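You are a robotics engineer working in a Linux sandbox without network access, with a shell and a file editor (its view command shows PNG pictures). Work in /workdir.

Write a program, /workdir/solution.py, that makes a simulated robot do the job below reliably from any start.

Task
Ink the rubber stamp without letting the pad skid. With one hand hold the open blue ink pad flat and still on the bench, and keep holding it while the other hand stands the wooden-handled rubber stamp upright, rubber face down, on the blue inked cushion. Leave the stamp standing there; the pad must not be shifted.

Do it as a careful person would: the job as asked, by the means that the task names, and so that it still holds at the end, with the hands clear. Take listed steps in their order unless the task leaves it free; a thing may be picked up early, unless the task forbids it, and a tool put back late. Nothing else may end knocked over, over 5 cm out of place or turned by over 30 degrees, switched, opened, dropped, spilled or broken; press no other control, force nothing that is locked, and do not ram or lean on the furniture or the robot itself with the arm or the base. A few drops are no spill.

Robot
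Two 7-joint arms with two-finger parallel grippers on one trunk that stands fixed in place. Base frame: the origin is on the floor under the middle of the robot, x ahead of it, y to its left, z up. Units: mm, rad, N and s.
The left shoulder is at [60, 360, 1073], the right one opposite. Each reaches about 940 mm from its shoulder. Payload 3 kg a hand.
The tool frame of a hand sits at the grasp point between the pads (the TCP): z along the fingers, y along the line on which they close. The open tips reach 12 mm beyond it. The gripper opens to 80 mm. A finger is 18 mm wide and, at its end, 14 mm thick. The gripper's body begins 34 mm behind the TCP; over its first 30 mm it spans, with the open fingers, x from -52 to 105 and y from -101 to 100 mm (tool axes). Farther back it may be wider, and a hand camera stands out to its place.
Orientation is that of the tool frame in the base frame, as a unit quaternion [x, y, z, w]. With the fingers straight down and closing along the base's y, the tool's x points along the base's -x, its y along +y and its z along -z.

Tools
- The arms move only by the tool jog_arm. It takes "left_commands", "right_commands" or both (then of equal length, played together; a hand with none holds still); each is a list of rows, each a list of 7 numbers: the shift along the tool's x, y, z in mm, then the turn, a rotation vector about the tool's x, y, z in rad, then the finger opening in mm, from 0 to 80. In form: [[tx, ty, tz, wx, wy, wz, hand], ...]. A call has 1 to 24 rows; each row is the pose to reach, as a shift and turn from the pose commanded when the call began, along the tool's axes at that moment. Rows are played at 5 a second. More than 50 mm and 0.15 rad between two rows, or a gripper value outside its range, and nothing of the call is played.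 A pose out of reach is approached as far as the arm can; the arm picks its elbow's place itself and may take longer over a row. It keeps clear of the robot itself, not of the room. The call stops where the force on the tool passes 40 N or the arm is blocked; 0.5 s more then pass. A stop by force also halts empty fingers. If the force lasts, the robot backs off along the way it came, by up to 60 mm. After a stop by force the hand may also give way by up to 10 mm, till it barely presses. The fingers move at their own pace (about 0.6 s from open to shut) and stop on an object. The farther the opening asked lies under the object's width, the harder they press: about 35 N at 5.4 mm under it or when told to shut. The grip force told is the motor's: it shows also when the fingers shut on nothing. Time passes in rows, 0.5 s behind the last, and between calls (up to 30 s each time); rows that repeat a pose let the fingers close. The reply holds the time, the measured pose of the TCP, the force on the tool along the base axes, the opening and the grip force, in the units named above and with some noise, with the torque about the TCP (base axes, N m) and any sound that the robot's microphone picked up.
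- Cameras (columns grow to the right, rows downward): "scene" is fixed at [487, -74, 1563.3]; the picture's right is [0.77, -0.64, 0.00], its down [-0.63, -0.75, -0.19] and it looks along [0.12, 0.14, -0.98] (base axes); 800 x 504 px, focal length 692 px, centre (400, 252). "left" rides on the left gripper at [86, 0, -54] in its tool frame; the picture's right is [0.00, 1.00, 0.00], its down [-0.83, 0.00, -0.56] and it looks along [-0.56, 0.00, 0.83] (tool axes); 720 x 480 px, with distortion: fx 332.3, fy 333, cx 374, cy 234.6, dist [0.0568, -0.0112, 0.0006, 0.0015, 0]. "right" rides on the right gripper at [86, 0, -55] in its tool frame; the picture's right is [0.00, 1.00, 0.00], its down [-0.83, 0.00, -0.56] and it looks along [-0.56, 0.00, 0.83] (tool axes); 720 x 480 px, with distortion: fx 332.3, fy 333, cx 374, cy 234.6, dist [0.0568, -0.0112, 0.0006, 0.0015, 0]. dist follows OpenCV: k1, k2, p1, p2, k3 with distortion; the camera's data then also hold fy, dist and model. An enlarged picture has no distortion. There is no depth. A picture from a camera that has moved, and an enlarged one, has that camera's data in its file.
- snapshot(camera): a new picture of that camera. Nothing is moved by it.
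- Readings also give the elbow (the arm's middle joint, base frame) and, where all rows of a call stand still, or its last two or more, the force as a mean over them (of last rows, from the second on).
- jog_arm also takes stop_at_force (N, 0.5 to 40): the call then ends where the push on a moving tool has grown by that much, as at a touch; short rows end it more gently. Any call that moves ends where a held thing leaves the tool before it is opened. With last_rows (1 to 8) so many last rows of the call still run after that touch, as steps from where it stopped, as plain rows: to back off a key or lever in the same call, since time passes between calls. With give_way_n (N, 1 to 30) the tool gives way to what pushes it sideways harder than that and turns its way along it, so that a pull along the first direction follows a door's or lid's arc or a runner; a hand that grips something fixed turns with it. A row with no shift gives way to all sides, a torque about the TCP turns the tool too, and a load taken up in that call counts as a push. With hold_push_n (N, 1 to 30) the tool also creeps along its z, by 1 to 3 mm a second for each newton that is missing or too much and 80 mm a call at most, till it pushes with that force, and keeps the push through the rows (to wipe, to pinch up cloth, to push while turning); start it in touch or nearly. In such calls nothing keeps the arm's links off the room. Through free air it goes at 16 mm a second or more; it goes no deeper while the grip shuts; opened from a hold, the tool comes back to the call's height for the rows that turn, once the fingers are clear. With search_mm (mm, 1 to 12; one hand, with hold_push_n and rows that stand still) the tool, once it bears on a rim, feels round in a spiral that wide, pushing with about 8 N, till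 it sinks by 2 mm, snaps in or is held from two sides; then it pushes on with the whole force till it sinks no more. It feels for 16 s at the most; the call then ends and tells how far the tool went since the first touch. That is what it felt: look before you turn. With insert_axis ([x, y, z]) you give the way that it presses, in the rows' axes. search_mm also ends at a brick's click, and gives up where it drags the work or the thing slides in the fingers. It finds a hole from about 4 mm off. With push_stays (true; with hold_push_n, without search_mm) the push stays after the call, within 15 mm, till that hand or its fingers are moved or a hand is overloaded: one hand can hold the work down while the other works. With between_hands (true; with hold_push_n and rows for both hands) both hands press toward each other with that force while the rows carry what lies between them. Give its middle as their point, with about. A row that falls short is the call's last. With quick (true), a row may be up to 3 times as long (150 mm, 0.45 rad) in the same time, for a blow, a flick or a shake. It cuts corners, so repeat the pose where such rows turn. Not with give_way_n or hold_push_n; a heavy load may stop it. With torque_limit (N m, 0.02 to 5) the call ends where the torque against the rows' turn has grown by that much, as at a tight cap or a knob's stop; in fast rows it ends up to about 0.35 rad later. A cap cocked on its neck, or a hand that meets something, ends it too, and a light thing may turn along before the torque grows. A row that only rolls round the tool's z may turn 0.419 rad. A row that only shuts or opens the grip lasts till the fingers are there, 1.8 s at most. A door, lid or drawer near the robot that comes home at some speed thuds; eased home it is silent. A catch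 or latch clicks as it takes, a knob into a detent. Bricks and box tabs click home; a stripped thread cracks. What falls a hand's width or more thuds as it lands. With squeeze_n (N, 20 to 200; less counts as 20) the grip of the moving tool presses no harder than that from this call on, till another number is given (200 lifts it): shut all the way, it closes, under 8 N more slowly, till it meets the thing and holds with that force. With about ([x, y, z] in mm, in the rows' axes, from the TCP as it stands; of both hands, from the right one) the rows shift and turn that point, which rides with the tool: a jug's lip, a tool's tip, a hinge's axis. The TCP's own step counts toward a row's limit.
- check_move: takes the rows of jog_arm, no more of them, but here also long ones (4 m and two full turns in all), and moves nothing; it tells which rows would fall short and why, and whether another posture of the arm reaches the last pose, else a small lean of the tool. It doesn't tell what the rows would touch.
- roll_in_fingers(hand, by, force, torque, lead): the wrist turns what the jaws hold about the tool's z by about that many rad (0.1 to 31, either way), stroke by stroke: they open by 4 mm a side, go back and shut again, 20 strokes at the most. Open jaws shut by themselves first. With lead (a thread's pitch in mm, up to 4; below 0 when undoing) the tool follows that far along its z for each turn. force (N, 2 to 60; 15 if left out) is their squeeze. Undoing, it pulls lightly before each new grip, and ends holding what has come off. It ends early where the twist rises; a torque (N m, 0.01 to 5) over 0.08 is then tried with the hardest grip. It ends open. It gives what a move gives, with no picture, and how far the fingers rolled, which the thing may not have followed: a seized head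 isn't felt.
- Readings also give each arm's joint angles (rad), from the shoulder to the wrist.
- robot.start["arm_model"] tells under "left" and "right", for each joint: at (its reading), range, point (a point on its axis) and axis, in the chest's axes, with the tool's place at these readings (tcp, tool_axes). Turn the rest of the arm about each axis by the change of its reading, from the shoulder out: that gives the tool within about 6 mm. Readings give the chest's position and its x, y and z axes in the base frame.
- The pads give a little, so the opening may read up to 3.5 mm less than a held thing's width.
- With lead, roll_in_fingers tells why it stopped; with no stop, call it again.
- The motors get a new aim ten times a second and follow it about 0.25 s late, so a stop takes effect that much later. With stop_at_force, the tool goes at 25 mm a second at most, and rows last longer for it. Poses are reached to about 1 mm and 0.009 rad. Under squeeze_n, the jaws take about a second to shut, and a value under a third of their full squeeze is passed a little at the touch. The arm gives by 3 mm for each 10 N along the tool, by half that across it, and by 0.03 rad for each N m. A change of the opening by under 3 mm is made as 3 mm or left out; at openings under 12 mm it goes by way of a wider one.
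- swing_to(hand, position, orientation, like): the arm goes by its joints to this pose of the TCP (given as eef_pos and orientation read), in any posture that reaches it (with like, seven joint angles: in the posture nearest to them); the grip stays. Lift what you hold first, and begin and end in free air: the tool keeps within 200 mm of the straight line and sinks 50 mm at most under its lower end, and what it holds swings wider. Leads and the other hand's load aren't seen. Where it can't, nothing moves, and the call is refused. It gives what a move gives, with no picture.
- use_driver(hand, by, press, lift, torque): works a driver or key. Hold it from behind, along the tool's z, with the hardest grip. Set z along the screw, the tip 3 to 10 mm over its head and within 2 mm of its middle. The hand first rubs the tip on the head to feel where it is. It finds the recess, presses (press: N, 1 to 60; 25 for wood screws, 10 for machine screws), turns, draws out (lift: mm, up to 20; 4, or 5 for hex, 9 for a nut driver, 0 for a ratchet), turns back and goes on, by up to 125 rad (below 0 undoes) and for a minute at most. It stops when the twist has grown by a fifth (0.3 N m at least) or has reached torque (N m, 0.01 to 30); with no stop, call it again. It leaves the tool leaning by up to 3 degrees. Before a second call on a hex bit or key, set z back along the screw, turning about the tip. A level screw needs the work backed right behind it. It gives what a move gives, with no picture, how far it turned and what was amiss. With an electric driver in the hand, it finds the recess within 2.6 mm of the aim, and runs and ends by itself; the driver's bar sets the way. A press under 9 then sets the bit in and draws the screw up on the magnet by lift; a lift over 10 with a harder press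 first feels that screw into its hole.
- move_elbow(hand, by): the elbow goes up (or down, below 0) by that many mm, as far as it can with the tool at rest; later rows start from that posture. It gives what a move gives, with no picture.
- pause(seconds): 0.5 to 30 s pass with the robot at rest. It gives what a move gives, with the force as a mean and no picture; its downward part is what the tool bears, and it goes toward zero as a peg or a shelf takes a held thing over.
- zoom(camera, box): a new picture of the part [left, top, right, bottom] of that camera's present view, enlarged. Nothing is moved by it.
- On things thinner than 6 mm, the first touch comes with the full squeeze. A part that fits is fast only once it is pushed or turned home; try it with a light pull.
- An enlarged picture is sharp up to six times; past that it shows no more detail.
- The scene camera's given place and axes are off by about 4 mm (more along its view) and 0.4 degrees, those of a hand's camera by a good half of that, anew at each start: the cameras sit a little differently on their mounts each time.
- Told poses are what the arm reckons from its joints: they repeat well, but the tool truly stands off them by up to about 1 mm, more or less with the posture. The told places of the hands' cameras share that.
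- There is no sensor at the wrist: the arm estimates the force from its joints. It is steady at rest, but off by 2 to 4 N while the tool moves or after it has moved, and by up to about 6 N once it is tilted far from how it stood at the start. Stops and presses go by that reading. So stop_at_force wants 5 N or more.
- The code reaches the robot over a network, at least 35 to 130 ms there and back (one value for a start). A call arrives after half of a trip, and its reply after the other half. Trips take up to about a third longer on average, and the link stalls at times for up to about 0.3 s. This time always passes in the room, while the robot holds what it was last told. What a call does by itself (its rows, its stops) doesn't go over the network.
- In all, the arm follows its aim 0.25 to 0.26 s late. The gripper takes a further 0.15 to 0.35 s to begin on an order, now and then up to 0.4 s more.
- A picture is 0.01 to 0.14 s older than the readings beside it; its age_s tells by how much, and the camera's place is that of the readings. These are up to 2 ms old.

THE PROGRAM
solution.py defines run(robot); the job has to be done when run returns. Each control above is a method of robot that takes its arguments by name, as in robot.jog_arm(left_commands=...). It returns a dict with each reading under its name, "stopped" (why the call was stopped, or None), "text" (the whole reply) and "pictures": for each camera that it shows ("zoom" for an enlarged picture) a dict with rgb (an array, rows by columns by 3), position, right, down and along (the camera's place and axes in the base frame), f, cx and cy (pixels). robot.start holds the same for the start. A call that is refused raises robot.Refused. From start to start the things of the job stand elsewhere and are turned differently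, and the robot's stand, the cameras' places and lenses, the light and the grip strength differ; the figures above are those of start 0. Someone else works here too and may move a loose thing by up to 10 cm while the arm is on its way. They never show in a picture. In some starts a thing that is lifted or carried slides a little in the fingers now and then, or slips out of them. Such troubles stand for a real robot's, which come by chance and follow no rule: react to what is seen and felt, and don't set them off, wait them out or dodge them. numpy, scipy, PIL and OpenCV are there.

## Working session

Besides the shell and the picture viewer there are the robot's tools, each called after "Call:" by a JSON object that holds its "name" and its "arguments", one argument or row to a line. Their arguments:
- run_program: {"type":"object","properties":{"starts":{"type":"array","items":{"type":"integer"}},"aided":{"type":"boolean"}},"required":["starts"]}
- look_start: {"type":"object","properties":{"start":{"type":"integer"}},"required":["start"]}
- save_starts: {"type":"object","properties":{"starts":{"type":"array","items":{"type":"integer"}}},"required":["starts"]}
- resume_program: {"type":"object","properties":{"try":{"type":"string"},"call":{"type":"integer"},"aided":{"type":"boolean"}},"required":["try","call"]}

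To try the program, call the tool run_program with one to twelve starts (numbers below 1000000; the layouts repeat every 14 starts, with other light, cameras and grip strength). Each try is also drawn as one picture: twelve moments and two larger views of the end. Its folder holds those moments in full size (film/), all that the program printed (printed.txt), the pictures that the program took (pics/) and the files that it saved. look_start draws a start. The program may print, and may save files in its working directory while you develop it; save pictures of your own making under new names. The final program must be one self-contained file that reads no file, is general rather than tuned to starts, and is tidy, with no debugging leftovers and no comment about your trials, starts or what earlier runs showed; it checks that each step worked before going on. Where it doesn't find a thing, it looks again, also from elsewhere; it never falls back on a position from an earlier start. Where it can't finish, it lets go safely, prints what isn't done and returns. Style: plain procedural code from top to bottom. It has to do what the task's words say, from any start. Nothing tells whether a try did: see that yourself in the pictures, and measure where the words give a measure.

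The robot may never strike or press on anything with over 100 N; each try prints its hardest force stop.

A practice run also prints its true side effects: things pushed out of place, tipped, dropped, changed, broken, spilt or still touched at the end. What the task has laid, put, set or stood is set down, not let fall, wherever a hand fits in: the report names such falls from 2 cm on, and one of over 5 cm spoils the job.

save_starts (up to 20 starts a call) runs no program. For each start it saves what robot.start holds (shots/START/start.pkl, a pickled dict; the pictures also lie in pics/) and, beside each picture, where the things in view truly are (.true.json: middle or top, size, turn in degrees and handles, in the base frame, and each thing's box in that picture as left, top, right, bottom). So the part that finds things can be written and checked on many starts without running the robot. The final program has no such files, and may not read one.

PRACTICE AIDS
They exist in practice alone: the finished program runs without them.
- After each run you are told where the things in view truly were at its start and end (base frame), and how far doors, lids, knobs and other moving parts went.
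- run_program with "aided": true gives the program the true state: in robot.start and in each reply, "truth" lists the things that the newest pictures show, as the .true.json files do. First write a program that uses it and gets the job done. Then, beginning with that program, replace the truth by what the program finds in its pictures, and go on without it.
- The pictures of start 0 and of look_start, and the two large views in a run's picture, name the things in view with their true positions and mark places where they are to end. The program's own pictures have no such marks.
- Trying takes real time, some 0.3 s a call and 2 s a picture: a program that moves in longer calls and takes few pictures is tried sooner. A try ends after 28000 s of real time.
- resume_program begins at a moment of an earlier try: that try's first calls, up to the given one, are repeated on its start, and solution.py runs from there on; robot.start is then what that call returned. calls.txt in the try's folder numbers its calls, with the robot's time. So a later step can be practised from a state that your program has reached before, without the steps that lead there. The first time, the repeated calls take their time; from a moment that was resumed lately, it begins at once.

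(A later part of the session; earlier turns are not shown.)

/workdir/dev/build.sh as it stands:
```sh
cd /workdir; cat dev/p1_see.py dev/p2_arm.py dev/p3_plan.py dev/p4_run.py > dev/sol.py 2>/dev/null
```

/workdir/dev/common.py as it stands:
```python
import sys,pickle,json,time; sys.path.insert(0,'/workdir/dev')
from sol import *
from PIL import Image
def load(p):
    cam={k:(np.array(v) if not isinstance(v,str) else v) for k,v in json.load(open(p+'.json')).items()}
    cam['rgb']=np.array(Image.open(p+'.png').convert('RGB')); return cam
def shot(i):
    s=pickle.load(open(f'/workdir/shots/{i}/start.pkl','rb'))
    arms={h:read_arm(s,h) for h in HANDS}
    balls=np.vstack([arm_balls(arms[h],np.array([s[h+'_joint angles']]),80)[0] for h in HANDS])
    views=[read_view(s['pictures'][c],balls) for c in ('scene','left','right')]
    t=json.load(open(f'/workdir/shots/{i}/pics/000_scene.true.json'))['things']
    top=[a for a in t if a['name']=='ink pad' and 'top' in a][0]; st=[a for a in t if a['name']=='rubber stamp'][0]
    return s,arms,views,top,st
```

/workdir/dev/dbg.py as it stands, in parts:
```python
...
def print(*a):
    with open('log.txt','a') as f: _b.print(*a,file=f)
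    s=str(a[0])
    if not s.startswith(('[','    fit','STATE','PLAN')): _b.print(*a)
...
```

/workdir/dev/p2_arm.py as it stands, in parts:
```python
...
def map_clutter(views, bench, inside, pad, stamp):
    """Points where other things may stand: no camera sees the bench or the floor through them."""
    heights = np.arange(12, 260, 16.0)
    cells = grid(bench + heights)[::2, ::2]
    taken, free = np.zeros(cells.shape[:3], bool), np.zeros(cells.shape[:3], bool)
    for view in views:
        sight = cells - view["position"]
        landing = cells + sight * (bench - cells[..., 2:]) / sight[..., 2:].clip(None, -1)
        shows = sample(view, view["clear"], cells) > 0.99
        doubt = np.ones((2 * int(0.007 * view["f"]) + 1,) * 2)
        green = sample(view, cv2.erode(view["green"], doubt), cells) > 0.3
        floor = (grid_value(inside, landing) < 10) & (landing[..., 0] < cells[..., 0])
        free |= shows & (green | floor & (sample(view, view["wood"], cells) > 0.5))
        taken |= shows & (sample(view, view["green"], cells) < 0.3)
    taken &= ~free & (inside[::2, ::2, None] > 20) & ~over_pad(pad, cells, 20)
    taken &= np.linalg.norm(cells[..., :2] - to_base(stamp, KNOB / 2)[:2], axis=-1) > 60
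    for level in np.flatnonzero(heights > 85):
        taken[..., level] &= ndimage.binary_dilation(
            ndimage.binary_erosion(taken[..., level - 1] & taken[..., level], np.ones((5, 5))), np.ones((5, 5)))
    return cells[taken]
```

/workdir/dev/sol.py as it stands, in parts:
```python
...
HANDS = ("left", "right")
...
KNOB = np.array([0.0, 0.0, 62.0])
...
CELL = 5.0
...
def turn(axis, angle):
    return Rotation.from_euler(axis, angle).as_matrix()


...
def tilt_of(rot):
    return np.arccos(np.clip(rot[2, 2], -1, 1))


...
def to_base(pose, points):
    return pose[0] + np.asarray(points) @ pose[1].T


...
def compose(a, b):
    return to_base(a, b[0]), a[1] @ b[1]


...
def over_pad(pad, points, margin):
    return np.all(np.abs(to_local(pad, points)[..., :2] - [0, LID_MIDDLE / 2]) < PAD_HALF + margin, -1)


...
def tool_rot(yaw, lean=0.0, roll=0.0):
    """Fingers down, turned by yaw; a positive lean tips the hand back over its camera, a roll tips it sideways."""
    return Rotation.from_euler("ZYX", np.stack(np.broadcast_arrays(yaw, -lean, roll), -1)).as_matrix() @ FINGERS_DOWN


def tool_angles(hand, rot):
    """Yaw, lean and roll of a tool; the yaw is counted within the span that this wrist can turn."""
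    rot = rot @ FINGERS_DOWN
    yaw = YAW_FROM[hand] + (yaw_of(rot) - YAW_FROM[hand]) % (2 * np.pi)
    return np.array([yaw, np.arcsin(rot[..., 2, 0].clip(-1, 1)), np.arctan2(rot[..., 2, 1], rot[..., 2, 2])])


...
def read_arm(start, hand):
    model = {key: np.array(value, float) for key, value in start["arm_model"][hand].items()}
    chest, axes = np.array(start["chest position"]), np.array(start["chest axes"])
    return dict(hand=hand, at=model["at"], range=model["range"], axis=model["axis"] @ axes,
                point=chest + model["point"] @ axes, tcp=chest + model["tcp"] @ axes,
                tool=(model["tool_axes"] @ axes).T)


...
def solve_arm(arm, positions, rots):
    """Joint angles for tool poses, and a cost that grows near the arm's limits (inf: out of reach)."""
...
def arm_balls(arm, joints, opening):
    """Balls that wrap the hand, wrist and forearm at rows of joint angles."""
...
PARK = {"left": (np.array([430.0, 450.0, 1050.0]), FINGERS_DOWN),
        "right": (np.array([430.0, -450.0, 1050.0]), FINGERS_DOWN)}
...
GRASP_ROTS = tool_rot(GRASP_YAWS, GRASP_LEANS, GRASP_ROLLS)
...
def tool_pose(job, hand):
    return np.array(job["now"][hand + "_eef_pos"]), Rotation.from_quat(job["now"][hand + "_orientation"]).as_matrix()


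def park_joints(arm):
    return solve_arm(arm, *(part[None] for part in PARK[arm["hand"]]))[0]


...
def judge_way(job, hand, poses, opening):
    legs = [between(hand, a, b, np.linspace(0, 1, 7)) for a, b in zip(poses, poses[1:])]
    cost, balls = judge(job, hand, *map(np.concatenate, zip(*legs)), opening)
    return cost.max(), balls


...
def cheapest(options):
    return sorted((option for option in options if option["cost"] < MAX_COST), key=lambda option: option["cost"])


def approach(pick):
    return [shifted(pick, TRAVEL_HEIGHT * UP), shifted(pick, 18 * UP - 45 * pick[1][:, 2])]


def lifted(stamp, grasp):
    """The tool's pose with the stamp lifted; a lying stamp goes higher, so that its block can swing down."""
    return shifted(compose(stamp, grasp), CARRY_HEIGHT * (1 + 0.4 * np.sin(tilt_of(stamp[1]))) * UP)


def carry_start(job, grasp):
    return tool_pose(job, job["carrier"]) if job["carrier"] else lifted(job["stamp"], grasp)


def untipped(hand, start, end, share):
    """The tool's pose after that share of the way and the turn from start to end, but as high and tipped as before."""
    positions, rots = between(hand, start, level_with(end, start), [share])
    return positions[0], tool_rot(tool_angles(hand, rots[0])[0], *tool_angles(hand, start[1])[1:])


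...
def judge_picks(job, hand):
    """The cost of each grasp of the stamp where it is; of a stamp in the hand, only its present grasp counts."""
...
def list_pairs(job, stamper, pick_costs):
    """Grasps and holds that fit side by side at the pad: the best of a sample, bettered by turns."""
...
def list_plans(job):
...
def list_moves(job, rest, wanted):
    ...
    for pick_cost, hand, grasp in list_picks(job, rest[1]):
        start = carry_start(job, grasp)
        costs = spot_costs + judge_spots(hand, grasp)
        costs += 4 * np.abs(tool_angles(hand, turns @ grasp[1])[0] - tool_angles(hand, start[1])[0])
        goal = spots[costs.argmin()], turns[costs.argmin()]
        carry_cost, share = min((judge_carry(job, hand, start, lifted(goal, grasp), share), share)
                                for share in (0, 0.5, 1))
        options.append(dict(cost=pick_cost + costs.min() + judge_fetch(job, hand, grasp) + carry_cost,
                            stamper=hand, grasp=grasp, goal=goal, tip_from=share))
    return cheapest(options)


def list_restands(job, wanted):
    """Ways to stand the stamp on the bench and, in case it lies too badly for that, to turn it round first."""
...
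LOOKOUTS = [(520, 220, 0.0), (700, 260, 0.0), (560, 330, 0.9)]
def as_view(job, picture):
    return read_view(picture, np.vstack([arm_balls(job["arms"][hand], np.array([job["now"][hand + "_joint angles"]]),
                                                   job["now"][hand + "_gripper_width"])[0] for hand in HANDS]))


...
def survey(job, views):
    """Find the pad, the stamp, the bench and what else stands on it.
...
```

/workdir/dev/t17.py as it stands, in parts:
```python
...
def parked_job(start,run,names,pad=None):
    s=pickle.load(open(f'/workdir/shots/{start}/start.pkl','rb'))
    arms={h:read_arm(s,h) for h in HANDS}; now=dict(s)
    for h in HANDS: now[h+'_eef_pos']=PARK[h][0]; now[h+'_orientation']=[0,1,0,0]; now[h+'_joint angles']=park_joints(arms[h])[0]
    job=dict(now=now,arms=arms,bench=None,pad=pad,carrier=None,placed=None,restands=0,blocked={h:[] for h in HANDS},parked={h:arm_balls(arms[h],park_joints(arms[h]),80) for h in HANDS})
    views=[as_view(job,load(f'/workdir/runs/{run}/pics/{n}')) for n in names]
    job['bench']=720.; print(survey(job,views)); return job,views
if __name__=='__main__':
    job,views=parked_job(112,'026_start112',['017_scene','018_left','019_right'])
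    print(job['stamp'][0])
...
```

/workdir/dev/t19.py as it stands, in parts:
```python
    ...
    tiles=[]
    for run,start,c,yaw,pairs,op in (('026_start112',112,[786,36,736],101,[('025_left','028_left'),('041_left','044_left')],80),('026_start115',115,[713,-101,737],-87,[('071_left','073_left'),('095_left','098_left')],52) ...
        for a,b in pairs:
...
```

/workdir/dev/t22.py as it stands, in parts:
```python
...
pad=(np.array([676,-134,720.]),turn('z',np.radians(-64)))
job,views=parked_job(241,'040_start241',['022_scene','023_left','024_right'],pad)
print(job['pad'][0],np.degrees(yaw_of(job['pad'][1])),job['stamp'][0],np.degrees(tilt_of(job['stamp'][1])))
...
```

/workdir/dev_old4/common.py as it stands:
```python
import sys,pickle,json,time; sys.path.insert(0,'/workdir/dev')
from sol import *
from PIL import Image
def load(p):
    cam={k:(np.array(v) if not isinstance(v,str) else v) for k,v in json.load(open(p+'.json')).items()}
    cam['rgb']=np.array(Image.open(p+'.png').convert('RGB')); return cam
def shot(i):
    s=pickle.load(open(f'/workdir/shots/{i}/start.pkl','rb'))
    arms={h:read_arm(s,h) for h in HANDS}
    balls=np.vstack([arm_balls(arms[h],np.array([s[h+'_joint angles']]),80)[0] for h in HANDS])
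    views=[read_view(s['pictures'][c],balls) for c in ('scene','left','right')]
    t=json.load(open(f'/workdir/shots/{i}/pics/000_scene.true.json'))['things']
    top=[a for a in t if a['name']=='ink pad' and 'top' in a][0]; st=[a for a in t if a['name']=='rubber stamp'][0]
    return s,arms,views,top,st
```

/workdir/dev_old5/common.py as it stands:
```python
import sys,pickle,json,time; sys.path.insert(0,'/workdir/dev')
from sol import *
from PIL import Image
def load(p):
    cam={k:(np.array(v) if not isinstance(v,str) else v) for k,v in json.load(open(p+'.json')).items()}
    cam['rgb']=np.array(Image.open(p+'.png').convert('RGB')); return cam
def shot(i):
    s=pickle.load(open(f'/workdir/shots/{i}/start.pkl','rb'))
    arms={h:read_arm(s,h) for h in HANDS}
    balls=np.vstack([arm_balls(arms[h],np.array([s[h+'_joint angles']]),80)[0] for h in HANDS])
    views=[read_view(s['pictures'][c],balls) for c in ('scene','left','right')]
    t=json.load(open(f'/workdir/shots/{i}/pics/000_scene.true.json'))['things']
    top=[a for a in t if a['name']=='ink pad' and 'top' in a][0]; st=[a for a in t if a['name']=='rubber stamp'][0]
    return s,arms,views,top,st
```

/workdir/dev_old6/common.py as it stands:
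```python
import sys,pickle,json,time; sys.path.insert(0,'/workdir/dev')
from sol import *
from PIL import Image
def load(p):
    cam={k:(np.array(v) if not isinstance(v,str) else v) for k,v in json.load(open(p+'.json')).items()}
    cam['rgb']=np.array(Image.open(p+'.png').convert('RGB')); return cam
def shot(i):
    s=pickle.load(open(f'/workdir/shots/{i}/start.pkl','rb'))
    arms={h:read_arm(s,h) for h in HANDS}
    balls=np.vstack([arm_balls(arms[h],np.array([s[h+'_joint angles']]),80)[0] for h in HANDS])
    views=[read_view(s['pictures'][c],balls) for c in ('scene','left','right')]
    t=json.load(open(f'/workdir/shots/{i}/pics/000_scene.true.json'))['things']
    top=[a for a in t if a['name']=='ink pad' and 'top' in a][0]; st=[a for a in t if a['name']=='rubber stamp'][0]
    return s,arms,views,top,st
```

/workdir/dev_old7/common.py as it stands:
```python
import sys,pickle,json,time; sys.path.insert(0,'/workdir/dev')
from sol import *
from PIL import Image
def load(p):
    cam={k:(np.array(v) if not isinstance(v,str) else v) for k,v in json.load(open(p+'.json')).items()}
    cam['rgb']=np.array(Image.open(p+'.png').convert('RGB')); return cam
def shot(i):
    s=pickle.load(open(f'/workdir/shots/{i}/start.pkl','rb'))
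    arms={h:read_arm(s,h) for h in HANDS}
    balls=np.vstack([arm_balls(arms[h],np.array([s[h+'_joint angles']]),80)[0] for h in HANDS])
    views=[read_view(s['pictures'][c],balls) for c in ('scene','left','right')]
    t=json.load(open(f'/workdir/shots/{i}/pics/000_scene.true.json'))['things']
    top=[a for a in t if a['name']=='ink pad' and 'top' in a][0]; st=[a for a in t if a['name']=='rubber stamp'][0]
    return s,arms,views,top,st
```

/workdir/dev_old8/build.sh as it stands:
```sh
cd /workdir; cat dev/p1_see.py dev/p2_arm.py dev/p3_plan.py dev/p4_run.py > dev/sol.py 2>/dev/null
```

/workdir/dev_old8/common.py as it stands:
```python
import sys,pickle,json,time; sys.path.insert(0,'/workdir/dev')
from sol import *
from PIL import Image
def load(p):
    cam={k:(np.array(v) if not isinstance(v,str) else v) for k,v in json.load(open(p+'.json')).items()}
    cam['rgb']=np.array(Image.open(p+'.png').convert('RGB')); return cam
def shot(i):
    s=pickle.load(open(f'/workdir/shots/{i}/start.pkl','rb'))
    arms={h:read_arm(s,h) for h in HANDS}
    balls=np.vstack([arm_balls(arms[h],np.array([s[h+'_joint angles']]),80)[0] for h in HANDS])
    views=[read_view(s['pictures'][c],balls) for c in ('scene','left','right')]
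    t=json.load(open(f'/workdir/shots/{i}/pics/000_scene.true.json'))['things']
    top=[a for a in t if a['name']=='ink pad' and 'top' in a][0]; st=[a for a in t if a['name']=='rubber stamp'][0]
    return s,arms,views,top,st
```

View /workdir/pics/a.png

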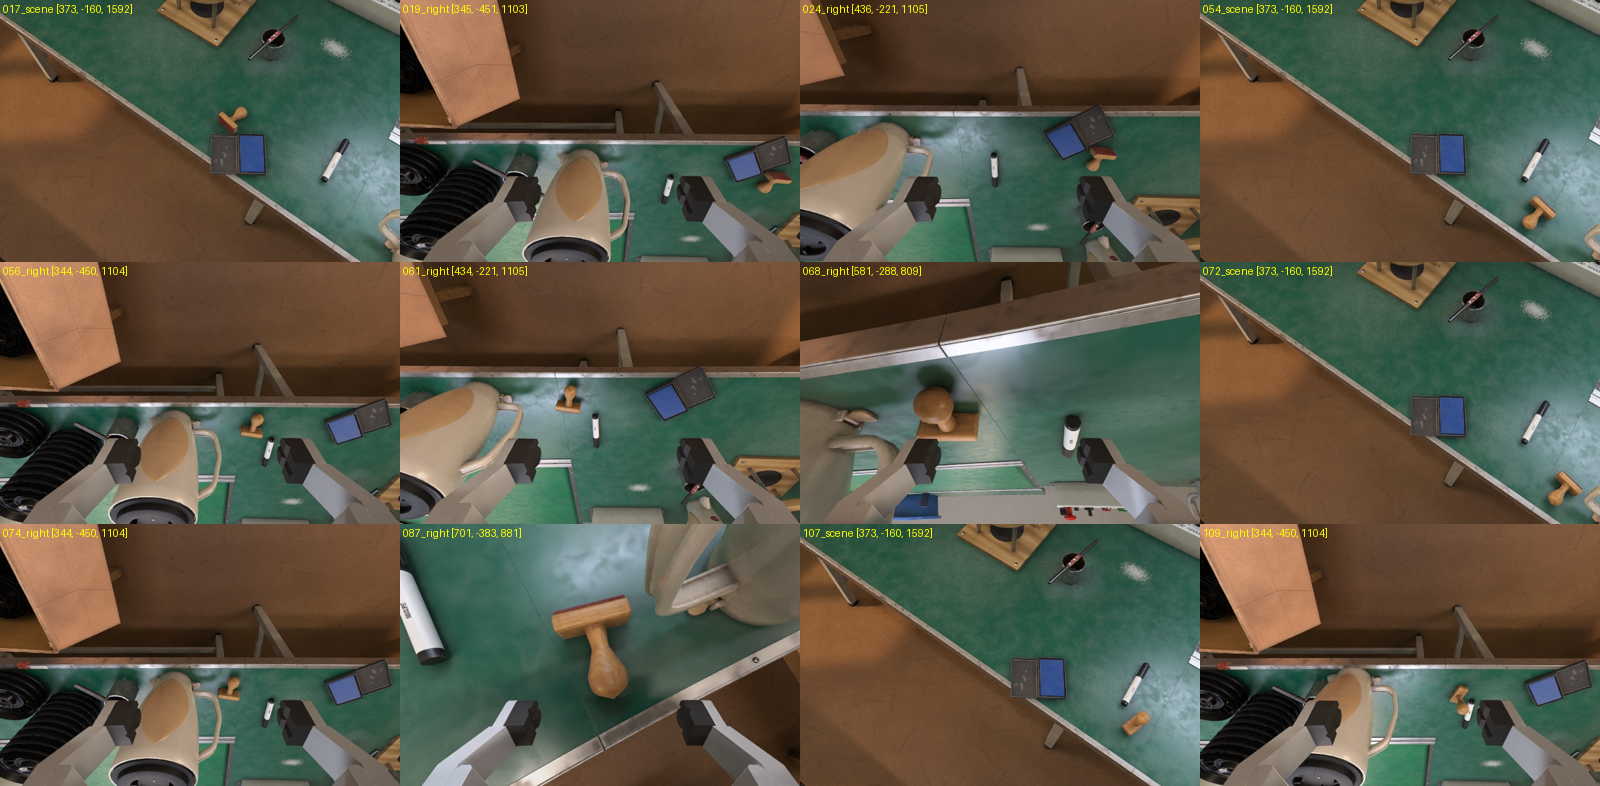

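```bash
cd /workdir/dev; cat > t24.py <<'E'
from common import *
A=lambda h,R:np.degrees(tool_angles(h,R)).round()
def mkjob(start,run,names,pad,restands=0):
    s=pickle.load(open(f'/workdir/shots/{start}/start.pkl','rb'))
    arms={h:read_arm(s,h) for h in HANDS}; now=dict(s)
    job=dict(now=now,arms=arms,bench=720.,pad=pad,carrier=None,placed=None,restands=restands,blocked={h:[] for h in HANDS},parked={h:arm_balls(arms[h],park_joints(arms[h]),80) for h in HANDS})
    views=[]
    for k,n in enumerate(names):
        if k in(0,3,5,7):
            for h,side in zip(HANDS,(1,-1)):
                if k==0: p=PARK[h]
                else: x,y,yaw=LOOKOUTS[(k-3)//2]; p=(np.array([x,side*y,1050.]),tool_rot(side*yaw))
                now[h+'_eef_pos']=p[0]; now[h+'_orientation']=Rotation.from_matrix(p[1]).as_quat(); now[h+'_joint angles']=solve_arm(arms[h],p[0][None],p[1][None])[0][0]
        views.append(as_view(job,load(f'/workdir/runs/{run}/pics/{n}')))
    print('survey',survey(job,views),'stamp',job['stamp'][0].round(),'knob',to_base(job['stamp'],KNOB).round()); return job,views
def room(job,S,poses,op):
    c,b=judge_way(job,S,poses,op); r=job['clutter'].query(b[...,:3])[0]-b[...,3]; i=np.unravel_index(r.argmin(),r.shape)
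    return 'room %.0f at %s'%(r.min(),b[i].round())
def show(job,o):
    S=o['stamper']; pk=compose(job['stamp'],o['grasp'])
    print(S,'hold' in o,round(o['cost']),'pick',A(S,pk[1]),room(job,S,[*approach(pk),pk],80),end=' ')
    if 'hold' in o: print(); return
    st,en=carry_start(job,o['grasp']),lifted(o['goal'],o['grasp'])
    print('| goal',o['goal'][0].round(),A(S,en[1]),'lying' if tilt_of(o['goal'][1])>1 else 'stand',o['tip_from'],room(job,S,[st,untipped(S,st,en,o['tip_from']),en],32))
def report(job):
    for o in list_plans(job)[:4]: show(job,o)
    pairs = cheapest(pair for hand in HANDS for pair in list_pairs(job, hand, np.zeros(len(GRASP_ROTS))))
    for o in list_restands(job,pairs[0]): show(job,o)
if __name__=='__main__':
    pad=(np.array([735,-68,720.]),turn('z',np.radians(34)))
    for k,names in enumerate((['017_scene','018_left','019_right','023_left','024_right'],['054_scene','055_left','056_right','060_left','061_right'],['072_scene','073_left','074_right','078_left','079_right'])):
        job,views=mkjob(153,'045_start153',names,pad,min(k,1)); report(job)
    d=job['clutter'].data
    im=np.zeros((1500,900,3),np.uint8)
    for x,y,z in d[np.argsort(d[:,2])]: cv2.rectangle(im,(int(x-305),int(745-y)),(int(x-296),int(754-y)),(255,int(min(255,(z-720))),0),-1)
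    cv2.circle(im,(733-300,750+498),70,(0,255,255),1)
    im[cv2.resize(np.uint8(abs(job['inside'])<6).T[::-1],(900,1500))>0]=255
    Image.fromarray(im).resize((540,900)).save('/workdir/pics/a.png')
E
python t24.py
```

```text
survey True stamp [750.  28. 736.] knob [810.  13. 736.]
left False 44 pick [-194.  -25.    0.] room 93 at [864.   0. 834.  24.] | goal [780. 150. 736.] [-74. -25.   0.] lying 1 room 46 at [847. 207. 830.  26.]
left False 90 pick [-201.  -24.    4.] room 94 at [864.  -3. 833.  24.] | goal [780. 150. 736.] [-81. -24.   4.] lying 1 room 53 at [843. 195. 835.  26.]
left False 93 pick [-187.  -24.   -4.] room 89 at [866.   3. 833.  24.] | goal [780. 210. 736.] [-67. -24.  -4.] lying 1 room 37 at [855. 209. 826.  26.]
left False 261 pick [-194.  -25.    0.] room 93 at [864.   0. 834.  24.] | goal [780. 150. 736.] [ 46. -25.   0.] lying 1 room 101 at [828.  67. 855.  26.]
left False 308 pick [-187.  -24.   -4.] room 89 at [866.   3. 833.  24.] | goal [780. 150. 736.] [ 38. -24.  -4.] lying 1 room 99 at [847.   2. 827.  26.]
left False 319 pick [-201.  -24.    4.] room 94 at [864.  -3. 833.  24.] | goal [780. 150. 736.] [ 54. -24.   4.] lying 1 room 88 at [831.  67. 826.  26.]
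survey True stamp [ 756. -332.  736.] knob [ 695. -318.  736.]
right True 137 pick [167. -40.  -0.] room 43 at [ 647. -389.  779.   26.] 
right True 139 pick [167. -40.  -0.] room 43 at [ 647. -389.  779.   26.] 
right True 145 pick [167. -40.  -0.] room 43 at [ 647. -389.  779.   26.] 
right True 145 pick [167. -40.  -0.] room 43 at [ 647. -389.  779.   26.] 
right False 107 pick [-13.  22.   0.] room 29 at [ 661. -393.  787.   26.] | goal [ 720. -210.  720.] [105. -68.   0.] stand 1 room 1 at [ 750. -240.  808.   15.]
right False 135 pick [-13.  10.   0.] room 19 at [ 707. -239.  790.   26.] | goal [ 720. -210.  720.] [105. -80.   0.] stand 1 room 1 at [ 738. -260.  796.   14.]
right False 146 pick [-19.  21.  -4.] room 20 at [ 709. -234.  782.   26.] | goal [ 720. -210.  720.] [ 90. -68. -20.] stand 1 room -1 at [ 741. -241.  797.   14.]
right False 154 pick [-7. 21.  4.] room 18 at [ 669. -400.  792.   26.] | goal [ 720. -210.  720.] [120. -68.  20.] stand 1 room -3 at [ 741. -256.  794.   14.]
right False 175 pick [167. -40.  -0.] room 43 at [ 647. -389.  779.   26.] | goal [ 720. -210.  720.] [-30.  50.   0.] stand 0.5 room -1 at [ 747. -261.  804.   15.]
right False 186 pick [ -1.  19. -12.] room 26 at [ 675. -385.  803.   26.] | goal [ 720. -210.  720.] [135. -68.  20.] stand 1 room -1 at [ 738. -252.  801.   14.]
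right False 189 pick [-15.  10.  -5.] room 15 at [ 712. -235.  793.   26.] | goal [ 720. -210.  720.] [ 90. -80. -20.] stand 1 room -0 at [ 742. -239.  798.   14.]
right False 191 pick [153. -43.  -1.] room 30 at [ 700. -231.  778.   26.] | goal [ 720. -210.  720.] [-45.  45.  20.] stand 0.5 room 2 at [ 762. -257.  824.   26.]
right False 75 pick [-13.  10.   0.] room 19 at [ 707. -239.  790.   26.] | goal [ 840. -390.  736.] [-73.  10.   0.] lying 1 room 12 at [ 754. -239.  830.   24.]
right False 78 pick [-13.  22.   0.] room 29 at [ 661. -393.  787.   26.] | goal [780. 150. 736.] [32. 22.  0.] lying 1 room 40 at [ 661. -393.  833.   26.]
right False 89 pick [-13.  22.   0.] room 29 at [ 661. -393.  787.   26.] | goal [ 840. -390.  736.] [-73.  22.   0.] lying 1 room -2 at [ 750. -232.  808.   24.]
right False 92 pick [-13.   0.   0.] room 9 at [ 717. -241.  801.   26.] | goal [ 840. -390.  736.] [-73.   0.   0.] lying 1 room 14 at [ 750. -248.  836.   26.]
right False 106 pick [-19.  21.  -4.] room 20 at [ 709. -234.  782.   26.] | goal [ 840. -390.  736.] [-79.  21.  -4.] lying 1 room 4 at [ 765. -226.  809.   24.]
right False 112 pick [-7. 21.  4.] room 18 at [ 669. -400.  792.   26.] | goal [ 870. -360.  736.] [-22.  21.   4.] lying 1 room 11 at [ 721. -403.  828.   26.]
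right False 112 pick [-7. 21.  4.] room 18 at [ 669. -400.  792.   26.] | goal [780. 150. 736.] [23. 21.  4.] lying 1 room 27 at [ 671. -400.  828.   26.]
right False 112 pick [-19.  21.  -4.] room 20 at [ 709. -234.  782.   26.] | goal [780. 150. 736.] [26. 21. -4.] lying 1 room 29 at [ 709. -234.  828.   26.]
survey True stamp [ 754. -390.  736.] knob [ 694. -377.  736.]
right True 187 pick [155. -38.   1.] room 28 at [ 632. -435.  781.   26.] 
right True 189 pick [155. -38.   1.] room 28 at [ 632. -435.  781.   26.] 
right True 191 pick [155. -38.   1.] room 28 at [ 632. -435.  781.   26.] 
right True 193 pick [155. -38.   1.] room 28 at [ 632. -435.  781.   26.] 
right False 171 pick [-18.  21.  -4.] room 6 at [ 653. -443.  792.   26.] | goal [ 720. -210.  720.] [ 90. -68. -20.] stand 0.5 room 3 at [ 738. -242.  804.   13.]
right False 192 pick [153. -43.  -1.] room 33 at [ 628. -432.  776.   26.] | goal [ 750. -300.  720.] [60. 45. 20.] stand 0.5 room 7 at [ 761. -278.  824.   26.]
right False 213 pick [-12.  22.   0.] room -3 at [ 660. -451.  787.   26.] | goal [ 720. -210.  720.] [105. -68.   0.] stand 0.5 room 1 at [ 743. -253.  809.   14.]
right False 215 pick [155. -38.   1.] room 28 at [ 632. -435.  781.   26.] | goal [ 750. -300.  720.] [60. 50. 20.] stand 0.5 room 5 at [ 720. -420.  803.   24.]
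right False 216 pick [-24.  19.  12.] room 5 at [ 650. -455.  771.   26.] | goal [ 720. -210.  720.] [ 75. -68. -20.] stand 1 room -2 at [ 741. -255.  790.   14.]
right False 295 pick [ -1.  19. -12.] room -8 at [ 674. -444.  803.   26.] | goal [ 720. -210.  720.] [135. -68.  20.] stand 1 room 6 at [ 742. -233.  801.   14.]
right False 309 pick [-12.  10.   0.] room -13 at [ 671. -454.  790.   26.] | goal [ 720. -210.  720.] [105. -80.   0.] stand 1 room -5 at [ 745. -242.  796.   14.]
right False 318 pick [-15.  10.  -5.] room -9 at [ 668. -447.  796.   26.] | goal [ 720. -210.  720.] [ 90. -80. -20.] stand 0.5 room 3 at [ 739. -242.  804.   13.]
right False 118 pick [-18.  21.  -4.] room 6 at [ 653. -443.  792.   26.] | goal [ 870. -360.  736.] [-18.  21.  -4.] lying 1 room 11 at [ 765. -278.  828.   26.]
right False 137 pick [-18.  21.  -4.] room 6 at [ 653. -443.  792.   26.] | goal [780. 150. 736.] [27. 21. -4.] lying 1 room 27 at [ 653. -443.  839.   26.]
right False 147 pick [155. -38.   1.] room 28 at [ 632. -435.  781.   26.] | goal [780. 180. 736.] [215. -38.   1.] lying 1 room 32 at [ 689. -399.  782.   13.]
right False 155 pick [155. -38.   1.] room 28 at [ 632. -435.  781.   26.] | goal [ 900. -360.  736.] [125. -38.   1.] lying 1 room 6 at [ 769. -273.  825.   26.]
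right False 159 pick [-12.  22.   0.] room -3 at [ 660. -451.  787.   26.] | goal [ 870. -360.  736.] [-27.  22.   0.] lying 1 room 12 at [ 694. -433.  833.   26.]
right False 176 pick [153. -43.  -1.] room 33 at [ 628. -432.  776.   26.] | goal [780. 180. 736.] [213. -43.  -1.] lying 1 room 32 at [ 712. -270.  782.   13.]
right False 178 pick [-12.  22.   0.] room -3 at [ 660. -451.  787.   26.] | goal [780. 150. 736.] [33. 22.  0.] lying 1 room 17 at [ 660. -451.  833.   26.]
right False 184 pick [153. -43.  -1.] room 33 at [ 628. -432.  776.   26.] | goal [780. 150. 736.] [213. -43.  -1.] lying 1 room 31 at [ 710. -239.  781.   13.]
```

View /workdir/pics/a.png

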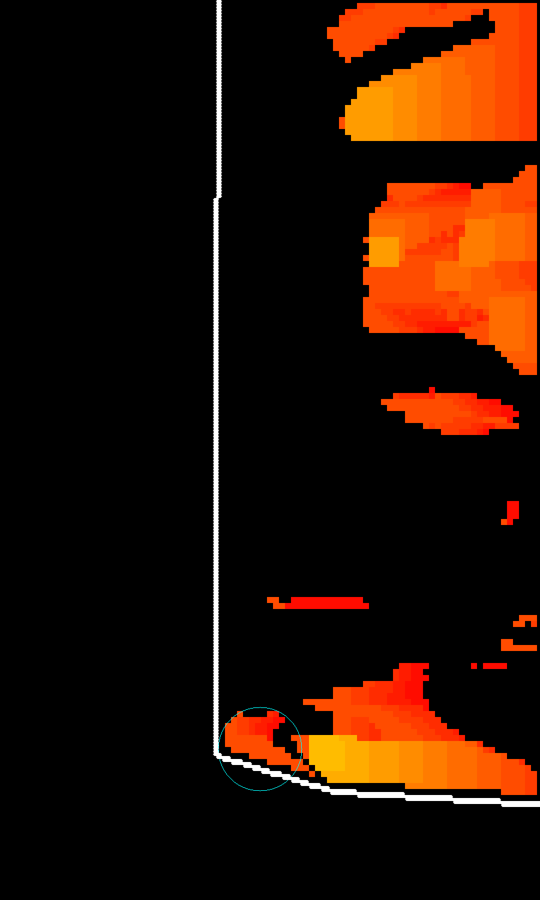

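```bash
cd /workdir/dev; cat > t25.py <<'E'
from t24 import *
pad=(np.array([735,-68,720.]),turn('z',np.radians(34)))
job,views=mkjob(153,'045_start153',['017_scene','018_left','019_right','023_left','024_right'],pad,0)
for h in HANDS:
    c=judge_picks(job,h); k=np.argsort(c)[:5]; print(h,c[k].round(),[A(h,job['stamp'][1]@GRASP_ROTS[i]) for i in k])
job,views=mkjob(153,'045_start153',['072_scene','073_left','074_right','078_left','079_right'],pad,1)
T=[]
for v in (views[0],views[2],views[4]):
    T.append(np.vstack([cv2.resize(im,(640,420)) for im in (v['rgb'],np.uint8(255*np.dstack([v['wood'],v['green'],v['blue']])*(0.3+0.7*v['clear'][...,None])))]))
for n in ('034_right','045_right','048_right'):
    pass
T2=np.hstack([cv2.resize(load('/workdir/runs/045_start153/pics/'+n)['rgb'],(480,320)) for n in ('034_right','045_right','090_right','098_right')])
Image.fromarray(np.vstack([np.hstack(T),T2])).save('/workdir/pics/a.png')
for n in ('034_right','037_right','045_right','048_right','087_right','090_right','098_right'):
    v=load('/workdir/runs/045_start153/pics/'+n); y=v['right']; z=.83*v['along']-.56*v['down']; x=np.cross(y,z); R=np.column_stack([x,y,z]); print(n,(v['position']-R@[86,0,-55]).round(),A('right',R))
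E
python t25.py
```

```text
survey True stamp [750.  28. 736.] knob [810.  13. 736.]
left [ 7. 16. 16. inf inf] [array([-194.,  -25.,    0.]), array([-201.,  -24.,    4.]), array([-187.,  -24.,   -4.]), array([-238.,  -11.,  101.]), array([-238.,  -11.,  121.])]
right [23. 27. inf inf inf] [array([173., -24.,  -4.]), array([166., -25.,   0.]), array([122., -11., 101.]), array([122., -11., 121.]), array([112., -12.,  79.])]
survey True stamp [ 754. -390.  736.] knob [ 694. -377.  736.]
034_right [793.  17. 789.] [173. -24.  -4.]
037_right [810.  15. 740.] [176. -21.   4.]
045_right [ 697. -310.  776.] [ -8. -23.  -5.]
048_right [ 697. -315.  778.] [ -2. -19.  -6.]
087_right [ 679. -370.  782.] [152. -43.  -1.]
090_right [ 704. -382.  735.] [153. -43.  -0.]
098_right [ 750. -301.  808.] [60. 45. 20.]
```

View /workdir/pics/a.png

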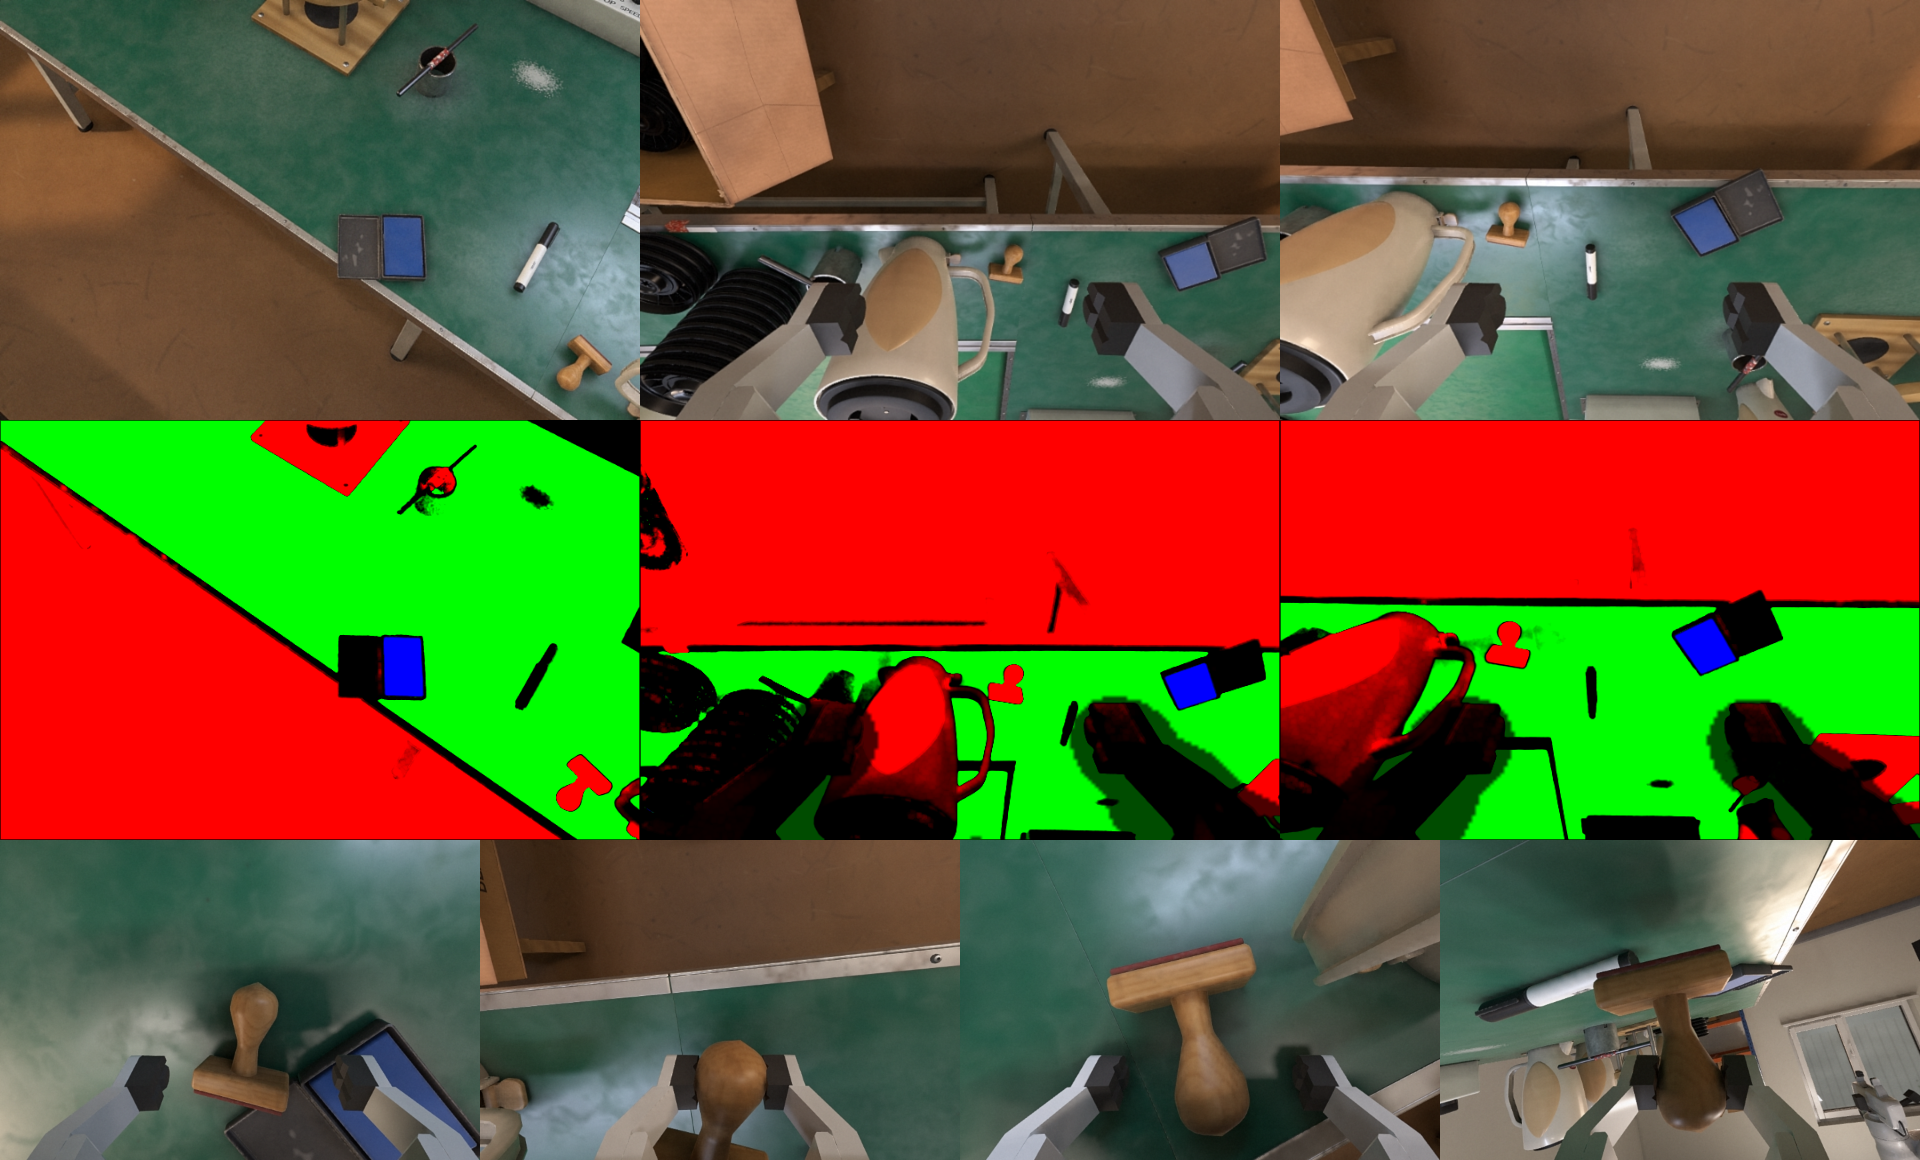

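```bash
cd /workdir/dev; cat t4.py; ls ../shots | wc -l; cat > t26.py <<'E'
from t24 import *
def top(job,extra=()):
    d=job['clutter'].data
    im=np.zeros((1500,900,3),np.uint8)
    for x,y,z in d[np.argsort(d[:,2])]: cv2.rectangle(im,(int(x-305),int(745-y)),(int(x-296),int(754-y)),tuple(int(c) for c in cv2.applyColorMap(np.uint8([[min(255,z-job['bench'])]]),cv2.COLORMAP_JET)[0,0,::-1]),-1)
    for x,y,r in extra: cv2.circle(im,(int(x-300),int(750-y)),r,(255,255,255),3)
    im[cv2.resize(np.uint8(abs(job['inside'])<6).T[::-1],(900,1500))>0]=255
    cv2.polylines(im,[np.int32([(p[0]-300,750-p[1]) for p in to_base(job['pad'],[[-55,-36,0],[55,-36,0],[55,108,0],[-55,108,0]])])],True,(0,255,0),3)
    cv2.circle(im,(int(job['stamp'][0][0]-300),int(750-job['stamp'][0][1])),18,(255,150,0),-1)
    return im
if __name__=='__main__':
    pad=(np.array([735,-68,720.]),turn('z',np.radians(34))); T=[]
    for k,names in enumerate((['017_scene','018_left','019_right','023_left','024_right'],['054_scene','055_left','056_right','060_left','061_right'],['072_scene','073_left','074_right','078_left','079_right'])):
        job,views=mkjob(153,'045_start153',names,pad,min(k,1)); report(job); T.append(top(job,[(728,-522,75)]))
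    Image.fromarray(np.hstack(T)).resize((1620,900)).save('/workdir/pics/a.png')
E
python - <<'E'
def sub(f,a,b):
    s=open(f).read(); assert s.count(a)==1,(f,a,s.count(a)); open(f,'w').write(s.replace(a,b))
sub('p2_arm.py','''    taken &= ~free & (inside[::2, ::2, None] > 20) & ~over_pad(pad, cells, 20)
''','''    on_bench = ndimage.maximum_filter1d(inside, int(500 / CELL), axis=1)[::2, ::2, None] > 20
    taken &= ~free & on_bench & ~over_pad(pad, cells, 20)
''')
E
sh build.sh; python t26.py
```

```text
from common import *
def mkjob(i,pad=None,stamp=None):
    s,arms,views,top,st=shot(i)
    p=(np.array(top['top'])-14*UP,turn('z',np.radians(top['yaw']))); q=(np.array(st['centre'])-39*UP,turn('z',np.radians(st['yaw'])))
    inside,bare=map_bench(views,720)
    C=map_clutter(views,720,inside,p,q)
    job=dict(arms=arms,bench=720,inside=inside,bare=bare,pad=pad or p,stamp=stamp or q,clutter=cKDTree(C),now=s,carrier=None,restands=0,blocked=dict(left=[],right=[]))
    job["parked"] = {hand: arm_balls(arms[hand], solve_arm(arms[hand], *(part[None] for part in PARK[hand]))[0], 80) for hand in HANDS}
    return job
def show(job,P):
    S,H=P['stamper'],P['holder']
    pick=compose(job['stamp'],P['grasp']); st=compose(compose(job['pad'],P['goal']),P['grasp']); ho=compose(job['pad'],P['hold'])
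    A=lambda h,p:np.degrees(tool_angles(h,p[1])).round().astype(int)
    cs,bs=judge(job,S,st[0][None],st[1][None],56); ch,bh=judge(job,H,ho[0][None],ho[1][None],0)
    q=lambda h,p:solve_arm(job['arms'][h],p[0][None],p[1][None])[0][0].round(1)
    room=lambda b:(job['clutter'].query(b[0,:,:3])[0]-b[0,:,3]).min()
    return f"{S[0]} cost {P['cost']:.0f} pick {A(S,pick)} set {A(S,st)} hold {A(H,ho)} goal {P['goal'][0][0]:.0f} {np.degrees(yaw_of(P['goal'][1])):.0f} at {P['hold'][0][:2].round()} gap {gaps(bs,bh)[0,0]:.0f} room {room(bs):.0f} {room(bh):.0f} aside {P['aside'][:2].round()} q4 {q(S,pick)[3]} {q(S,st)[3]} {q(H,ho)[3]}"
if __name__=='__main__':
  for i in range(int(sys.argv[1]),int(sys.argv[2])):
    job=mkjob(i); t0=time.time(); plans=list_plans(job)
    print(i,len(plans),show(job,plans[0]) if plans else None,'%.1fs'%(time.time()-t0),flush=True)
72
survey True stamp [750.  28. 736.] knob [810.  13. 736.]
left False 44 pick [-194.  -25.    0.] room 93 at [864.   0. 834.  24.] | goal [780. 150. 736.] [-74. -25.   0.] lying 1 room 46 at [847. 207. 830.  26.]
left False 90 pick [-201.  -24.    4.] room 94 at [864.  -3. 833.  24.] | goal [780. 150. 736.] [-81. -24.   4.] lying 1 room 53 at [843. 195. 835.  26.]
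left False 93 pick [-187.  -24.   -4.] room 89 at [866.   3. 833.  24.] | goal [780. 210. 736.] [-67. -24.  -4.] lying 1 room 37 at [855. 209. 826.  26.]
left False 261 pick [-194.  -25.    0.] room 93 at [864.   0. 834.  24.] | goal [780. 150. 736.] [ 46. -25.   0.] lying 1 room 101 at [828.  67. 855.  26.]
left False 308 pick [-187.  -24.   -4.] room 89 at [866.   3. 833.  24.] | goal [780. 150. 736.] [ 38. -24.  -4.] lying 1 room 99 at [847.   2. 827.  26.]
left False 319 pick [-201.  -24.    4.] room 94 at [864.  -3. 833.  24.] | goal [780. 150. 736.] [ 54. -24.   4.] lying 1 room 88 at [831.  67. 826.  26.]
survey True stamp [ 756. -332.  736.] knob [ 695. -318.  736.]
right True 137 pick [167. -40.  -0.] room 43 at [ 647. -389.  779.   26.] 
right True 139 pick [167. -40.  -0.] room 43 at [ 647. -389.  779.   26.] 
right True 145 pick [167. -40.  -0.] room 43 at [ 647. -389.  779.   26.] 
right True 145 pick [167. -40.  -0.] room 43 at [ 647. -389.  779.   26.] 
right False 107 pick [-13.  22.   0.] room 29 at [ 661. -393.  787.   26.] | goal [ 720. -210.  720.] [105. -68.   0.] stand 1 room 1 at [ 750. -240.  808.   15.]
right False 135 pick [-13.  10.   0.] room 19 at [ 707. -239.  790.   26.] | goal [ 720. -210.  720.] [105. -80.   0.] stand 1 room 1 at [ 738. -260.  796.   14.]
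right False 146 pick [-19.  21.  -4.] room 20 at [ 709. -234.  782.   26.] | goal [ 720. -210.  720.] [ 90. -68. -20.] stand 1 room -1 at [ 741. -241.  797.   14.]
right False 154 pick [-7. 21.  4.] room 18 at [ 669. -400.  792.   26.] | goal [ 720. -210.  720.] [120. -68.  20.] stand 1 room -3 at [ 741. -256.  794.   14.]
right False 175 pick [167. -40.  -0.] room 43 at [ 647. -389.  779.   26.] | goal [ 720. -210.  720.] [-30.  50.   0.] stand 0.5 room -1 at [ 747. -261.  804.   15.]
right False 186 pick [ -1.  19. -12.] room 26 at [ 675. -385.  803.   26.] | goal [ 720. -210.  720.] [135. -68.  20.] stand 1 room -1 at [ 738. -252.  801.   14.]
right False 189 pick [-15.  10.  -5.] room 15 at [ 712. -235.  793.   26.] | goal [ 720. -210.  720.] [ 90. -80. -20.] stand 1 room -0 at [ 742. -239.  798.   14.]
right False 191 pick [153. -43.  -1.] room 30 at [ 700. -231.  778.   26.] | goal [ 720. -210.  720.] [-45.  45.  20.] stand 0.5 room 2 at [ 762. -257.  824.   26.]
right False 75 pick [-13.  10.   0.] room 19 at [ 707. -239.  790.   26.] | goal [ 840. -390.  736.] [-73.  10.   0.] lying 1 room 12 at [ 754. -239.  830.   24.]
right False 78 pick [-13.  22.   0.] room 29 at [ 661. -393.  787.   26.] | goal [780. 150. 736.] [32. 22.  0.] lying 1 room 40 at [ 661. -393.  833.   26.]
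right False 89 pick [-13.  22.   0.] room 29 at [ 661. -393.  787.   26.] | goal [ 840. -390.  736.] [-73.  22.   0.] lying 1 room -2 at [ 750. -232.  808.   24.]
right False 92 pick [-13.   0.   0.] room 9 at [ 717. -241.  801.   26.] | goal [ 840. -390.  736.] [-73.   0.   0.] lying 1 room 14 at [ 750. -248.  836.   26.]
right False 106 pick [-19.  21.  -4.] room 20 at [ 709. -234.  782.   26.] | goal [ 840. -390.  736.] [-79.  21.  -4.] lying 1 room 4 at [ 765. -226.  809.   24.]
right False 112 pick [-7. 21.  4.] room 18 at [ 669. -400.  792.   26.] | goal [ 870. -360.  736.] [-22.  21.   4.] lying 1 room 11 at [ 721. -403.  828.   26.]
right False 112 pick [-7. 21.  4.] room 18 at [ 669. -400.  792.   26.] | goal [780. 150. 736.] [23. 21.  4.] lying 1 room 27 at [ 671. -400.  828.   26.]
right False 112 pick [-19.  21.  -4.] room 20 at [ 709. -234.  782.   26.] | goal [780. 150. 736.] [26. 21. -4.] lying 1 room 29 at [ 709. -234.  828.   26.]
survey True stamp [ 754. -390.  736.] knob [ 694. -377.  736.]
right True 187 pick [155. -38.   1.] room 28 at [ 632. -435.  781.   26.] 
right True 189 pick [155. -38.   1.] room 28 at [ 632. -435.  781.   26.] 
right True 191 pick [155. -38.   1.] room 28 at [ 632. -435.  781.   26.] 
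right True 193 pick [155. -38.   1.] room 28 at [ 632. -435.  781.   26.] 
right False 171 pick [-18.  21.  -4.] room 6 at [ 653. -443.  792.   26.] | goal [ 720. -210.  720.] [ 90. -68. -20.] stand 0.5 room 3 at [ 738. -242.  804.   13.]
right False 208 pick [153. -43.  -1.] room 33 at [ 628. -432.  776.   26.] | goal [ 720. -210.  720.] [-45.  45.  20.] stand 0 room 19 at [ 759. -287.  833.   26.]
right False 213 pick [-12.  22.   0.] room -3 at [ 660. -451.  787.   26.] | goal [ 720. -210.  720.] [105. -68.   0.] stand 0.5 room 1 at [ 743. -253.  809.   14.]
right False 216 pick [-24.  19.  12.] room 5 at [ 650. -455.  771.   26.] | goal [ 720. -210.  720.] [ 75. -68. -20.] stand 1 room -2 at [ 741. -255.  790.   14.]
right False 233 pick [155. -38.   1.] room 28 at [ 632. -435.  781.   26.] | goal [ 720. -210.  720.] [-45.  50.  20.] stand 0 room 20 at [ 761. -288.  833.   26.]
right False 295 pick [ -1.  19. -12.] room -8 at [ 674. -444.  803.   26.] | goal [ 720. -210.  720.] [135. -68.  20.] stand 1 room 6 at [ 742. -233.  801.   14.]
right False 309 pick [-12.  10.   0.] room -13 at [ 671. -454.  790.   26.] | goal [ 720. -210.  720.] [105. -80.   0.] stand 1 room -5 at [ 745. -242.  796.   14.]
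right False 318 pick [-15.  10.  -5.] room -9 at [ 668. -447.  796.   26.] | goal [ 720. -210.  720.] [ 90. -80. -20.] stand 0.5 room 3 at [ 739. -242.  804.   13.]
right False 118 pick [-18.  21.  -4.] room 6 at [ 653. -443.  792.   26.] | goal [ 870. -360.  736.] [-18.  21.  -4.] lying 1 room 11 at [ 765. -278.  828.   26.]
right False 139 pick [-18.  21.  -4.] room 6 at [ 653. -443.  792.   26.] | goal [780. 150. 736.] [27. 21. -4.] lying 1 room 20 at [ 653. -443.  839.   26.]
right False 147 pick [155. -38.   1.] room 28 at [ 632. -435.  781.   26.] | goal [780. 180. 736.] [215. -38.   1.] lying 1 room 32 at [ 689. -399.  782.   13.]
right False 155 pick [155. -38.   1.] room 28 at [ 632. -435.  781.   26.] | goal [ 900. -360.  736.] [125. -38.   1.] lying 1 room 6 at [ 769. -273.  825.   26.]
right False 160 pick [-12.  22.   0.] room -3 at [ 660. -451.  787.   26.] | goal [ 870. -360.  736.] [-27.  22.   0.] lying 1 room 9 at [ 660. -451.  833.   26.]
right False 176 pick [153. -43.  -1.] room 33 at [ 628. -432.  776.   26.] | goal [780. 180. 736.] [213. -43.  -1.] lying 1 room 32 at [ 712. -270.  782.   13.]
right False 181 pick [-12.  22.   0.] room -3 at [ 660. -451.  787.   26.] | goal [780. 150. 736.] [33. 22.  0.] lying 1 room 9 at [ 660. -451.  833.   26.]
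right False 184 pick [153. -43.  -1.] room 33 at [ 628. -432.  776.   26.] | goal [780. 150. 736.] [213. -43.  -1.] lying 1 room 31 at [ 710. -239.  781.   13.]
```

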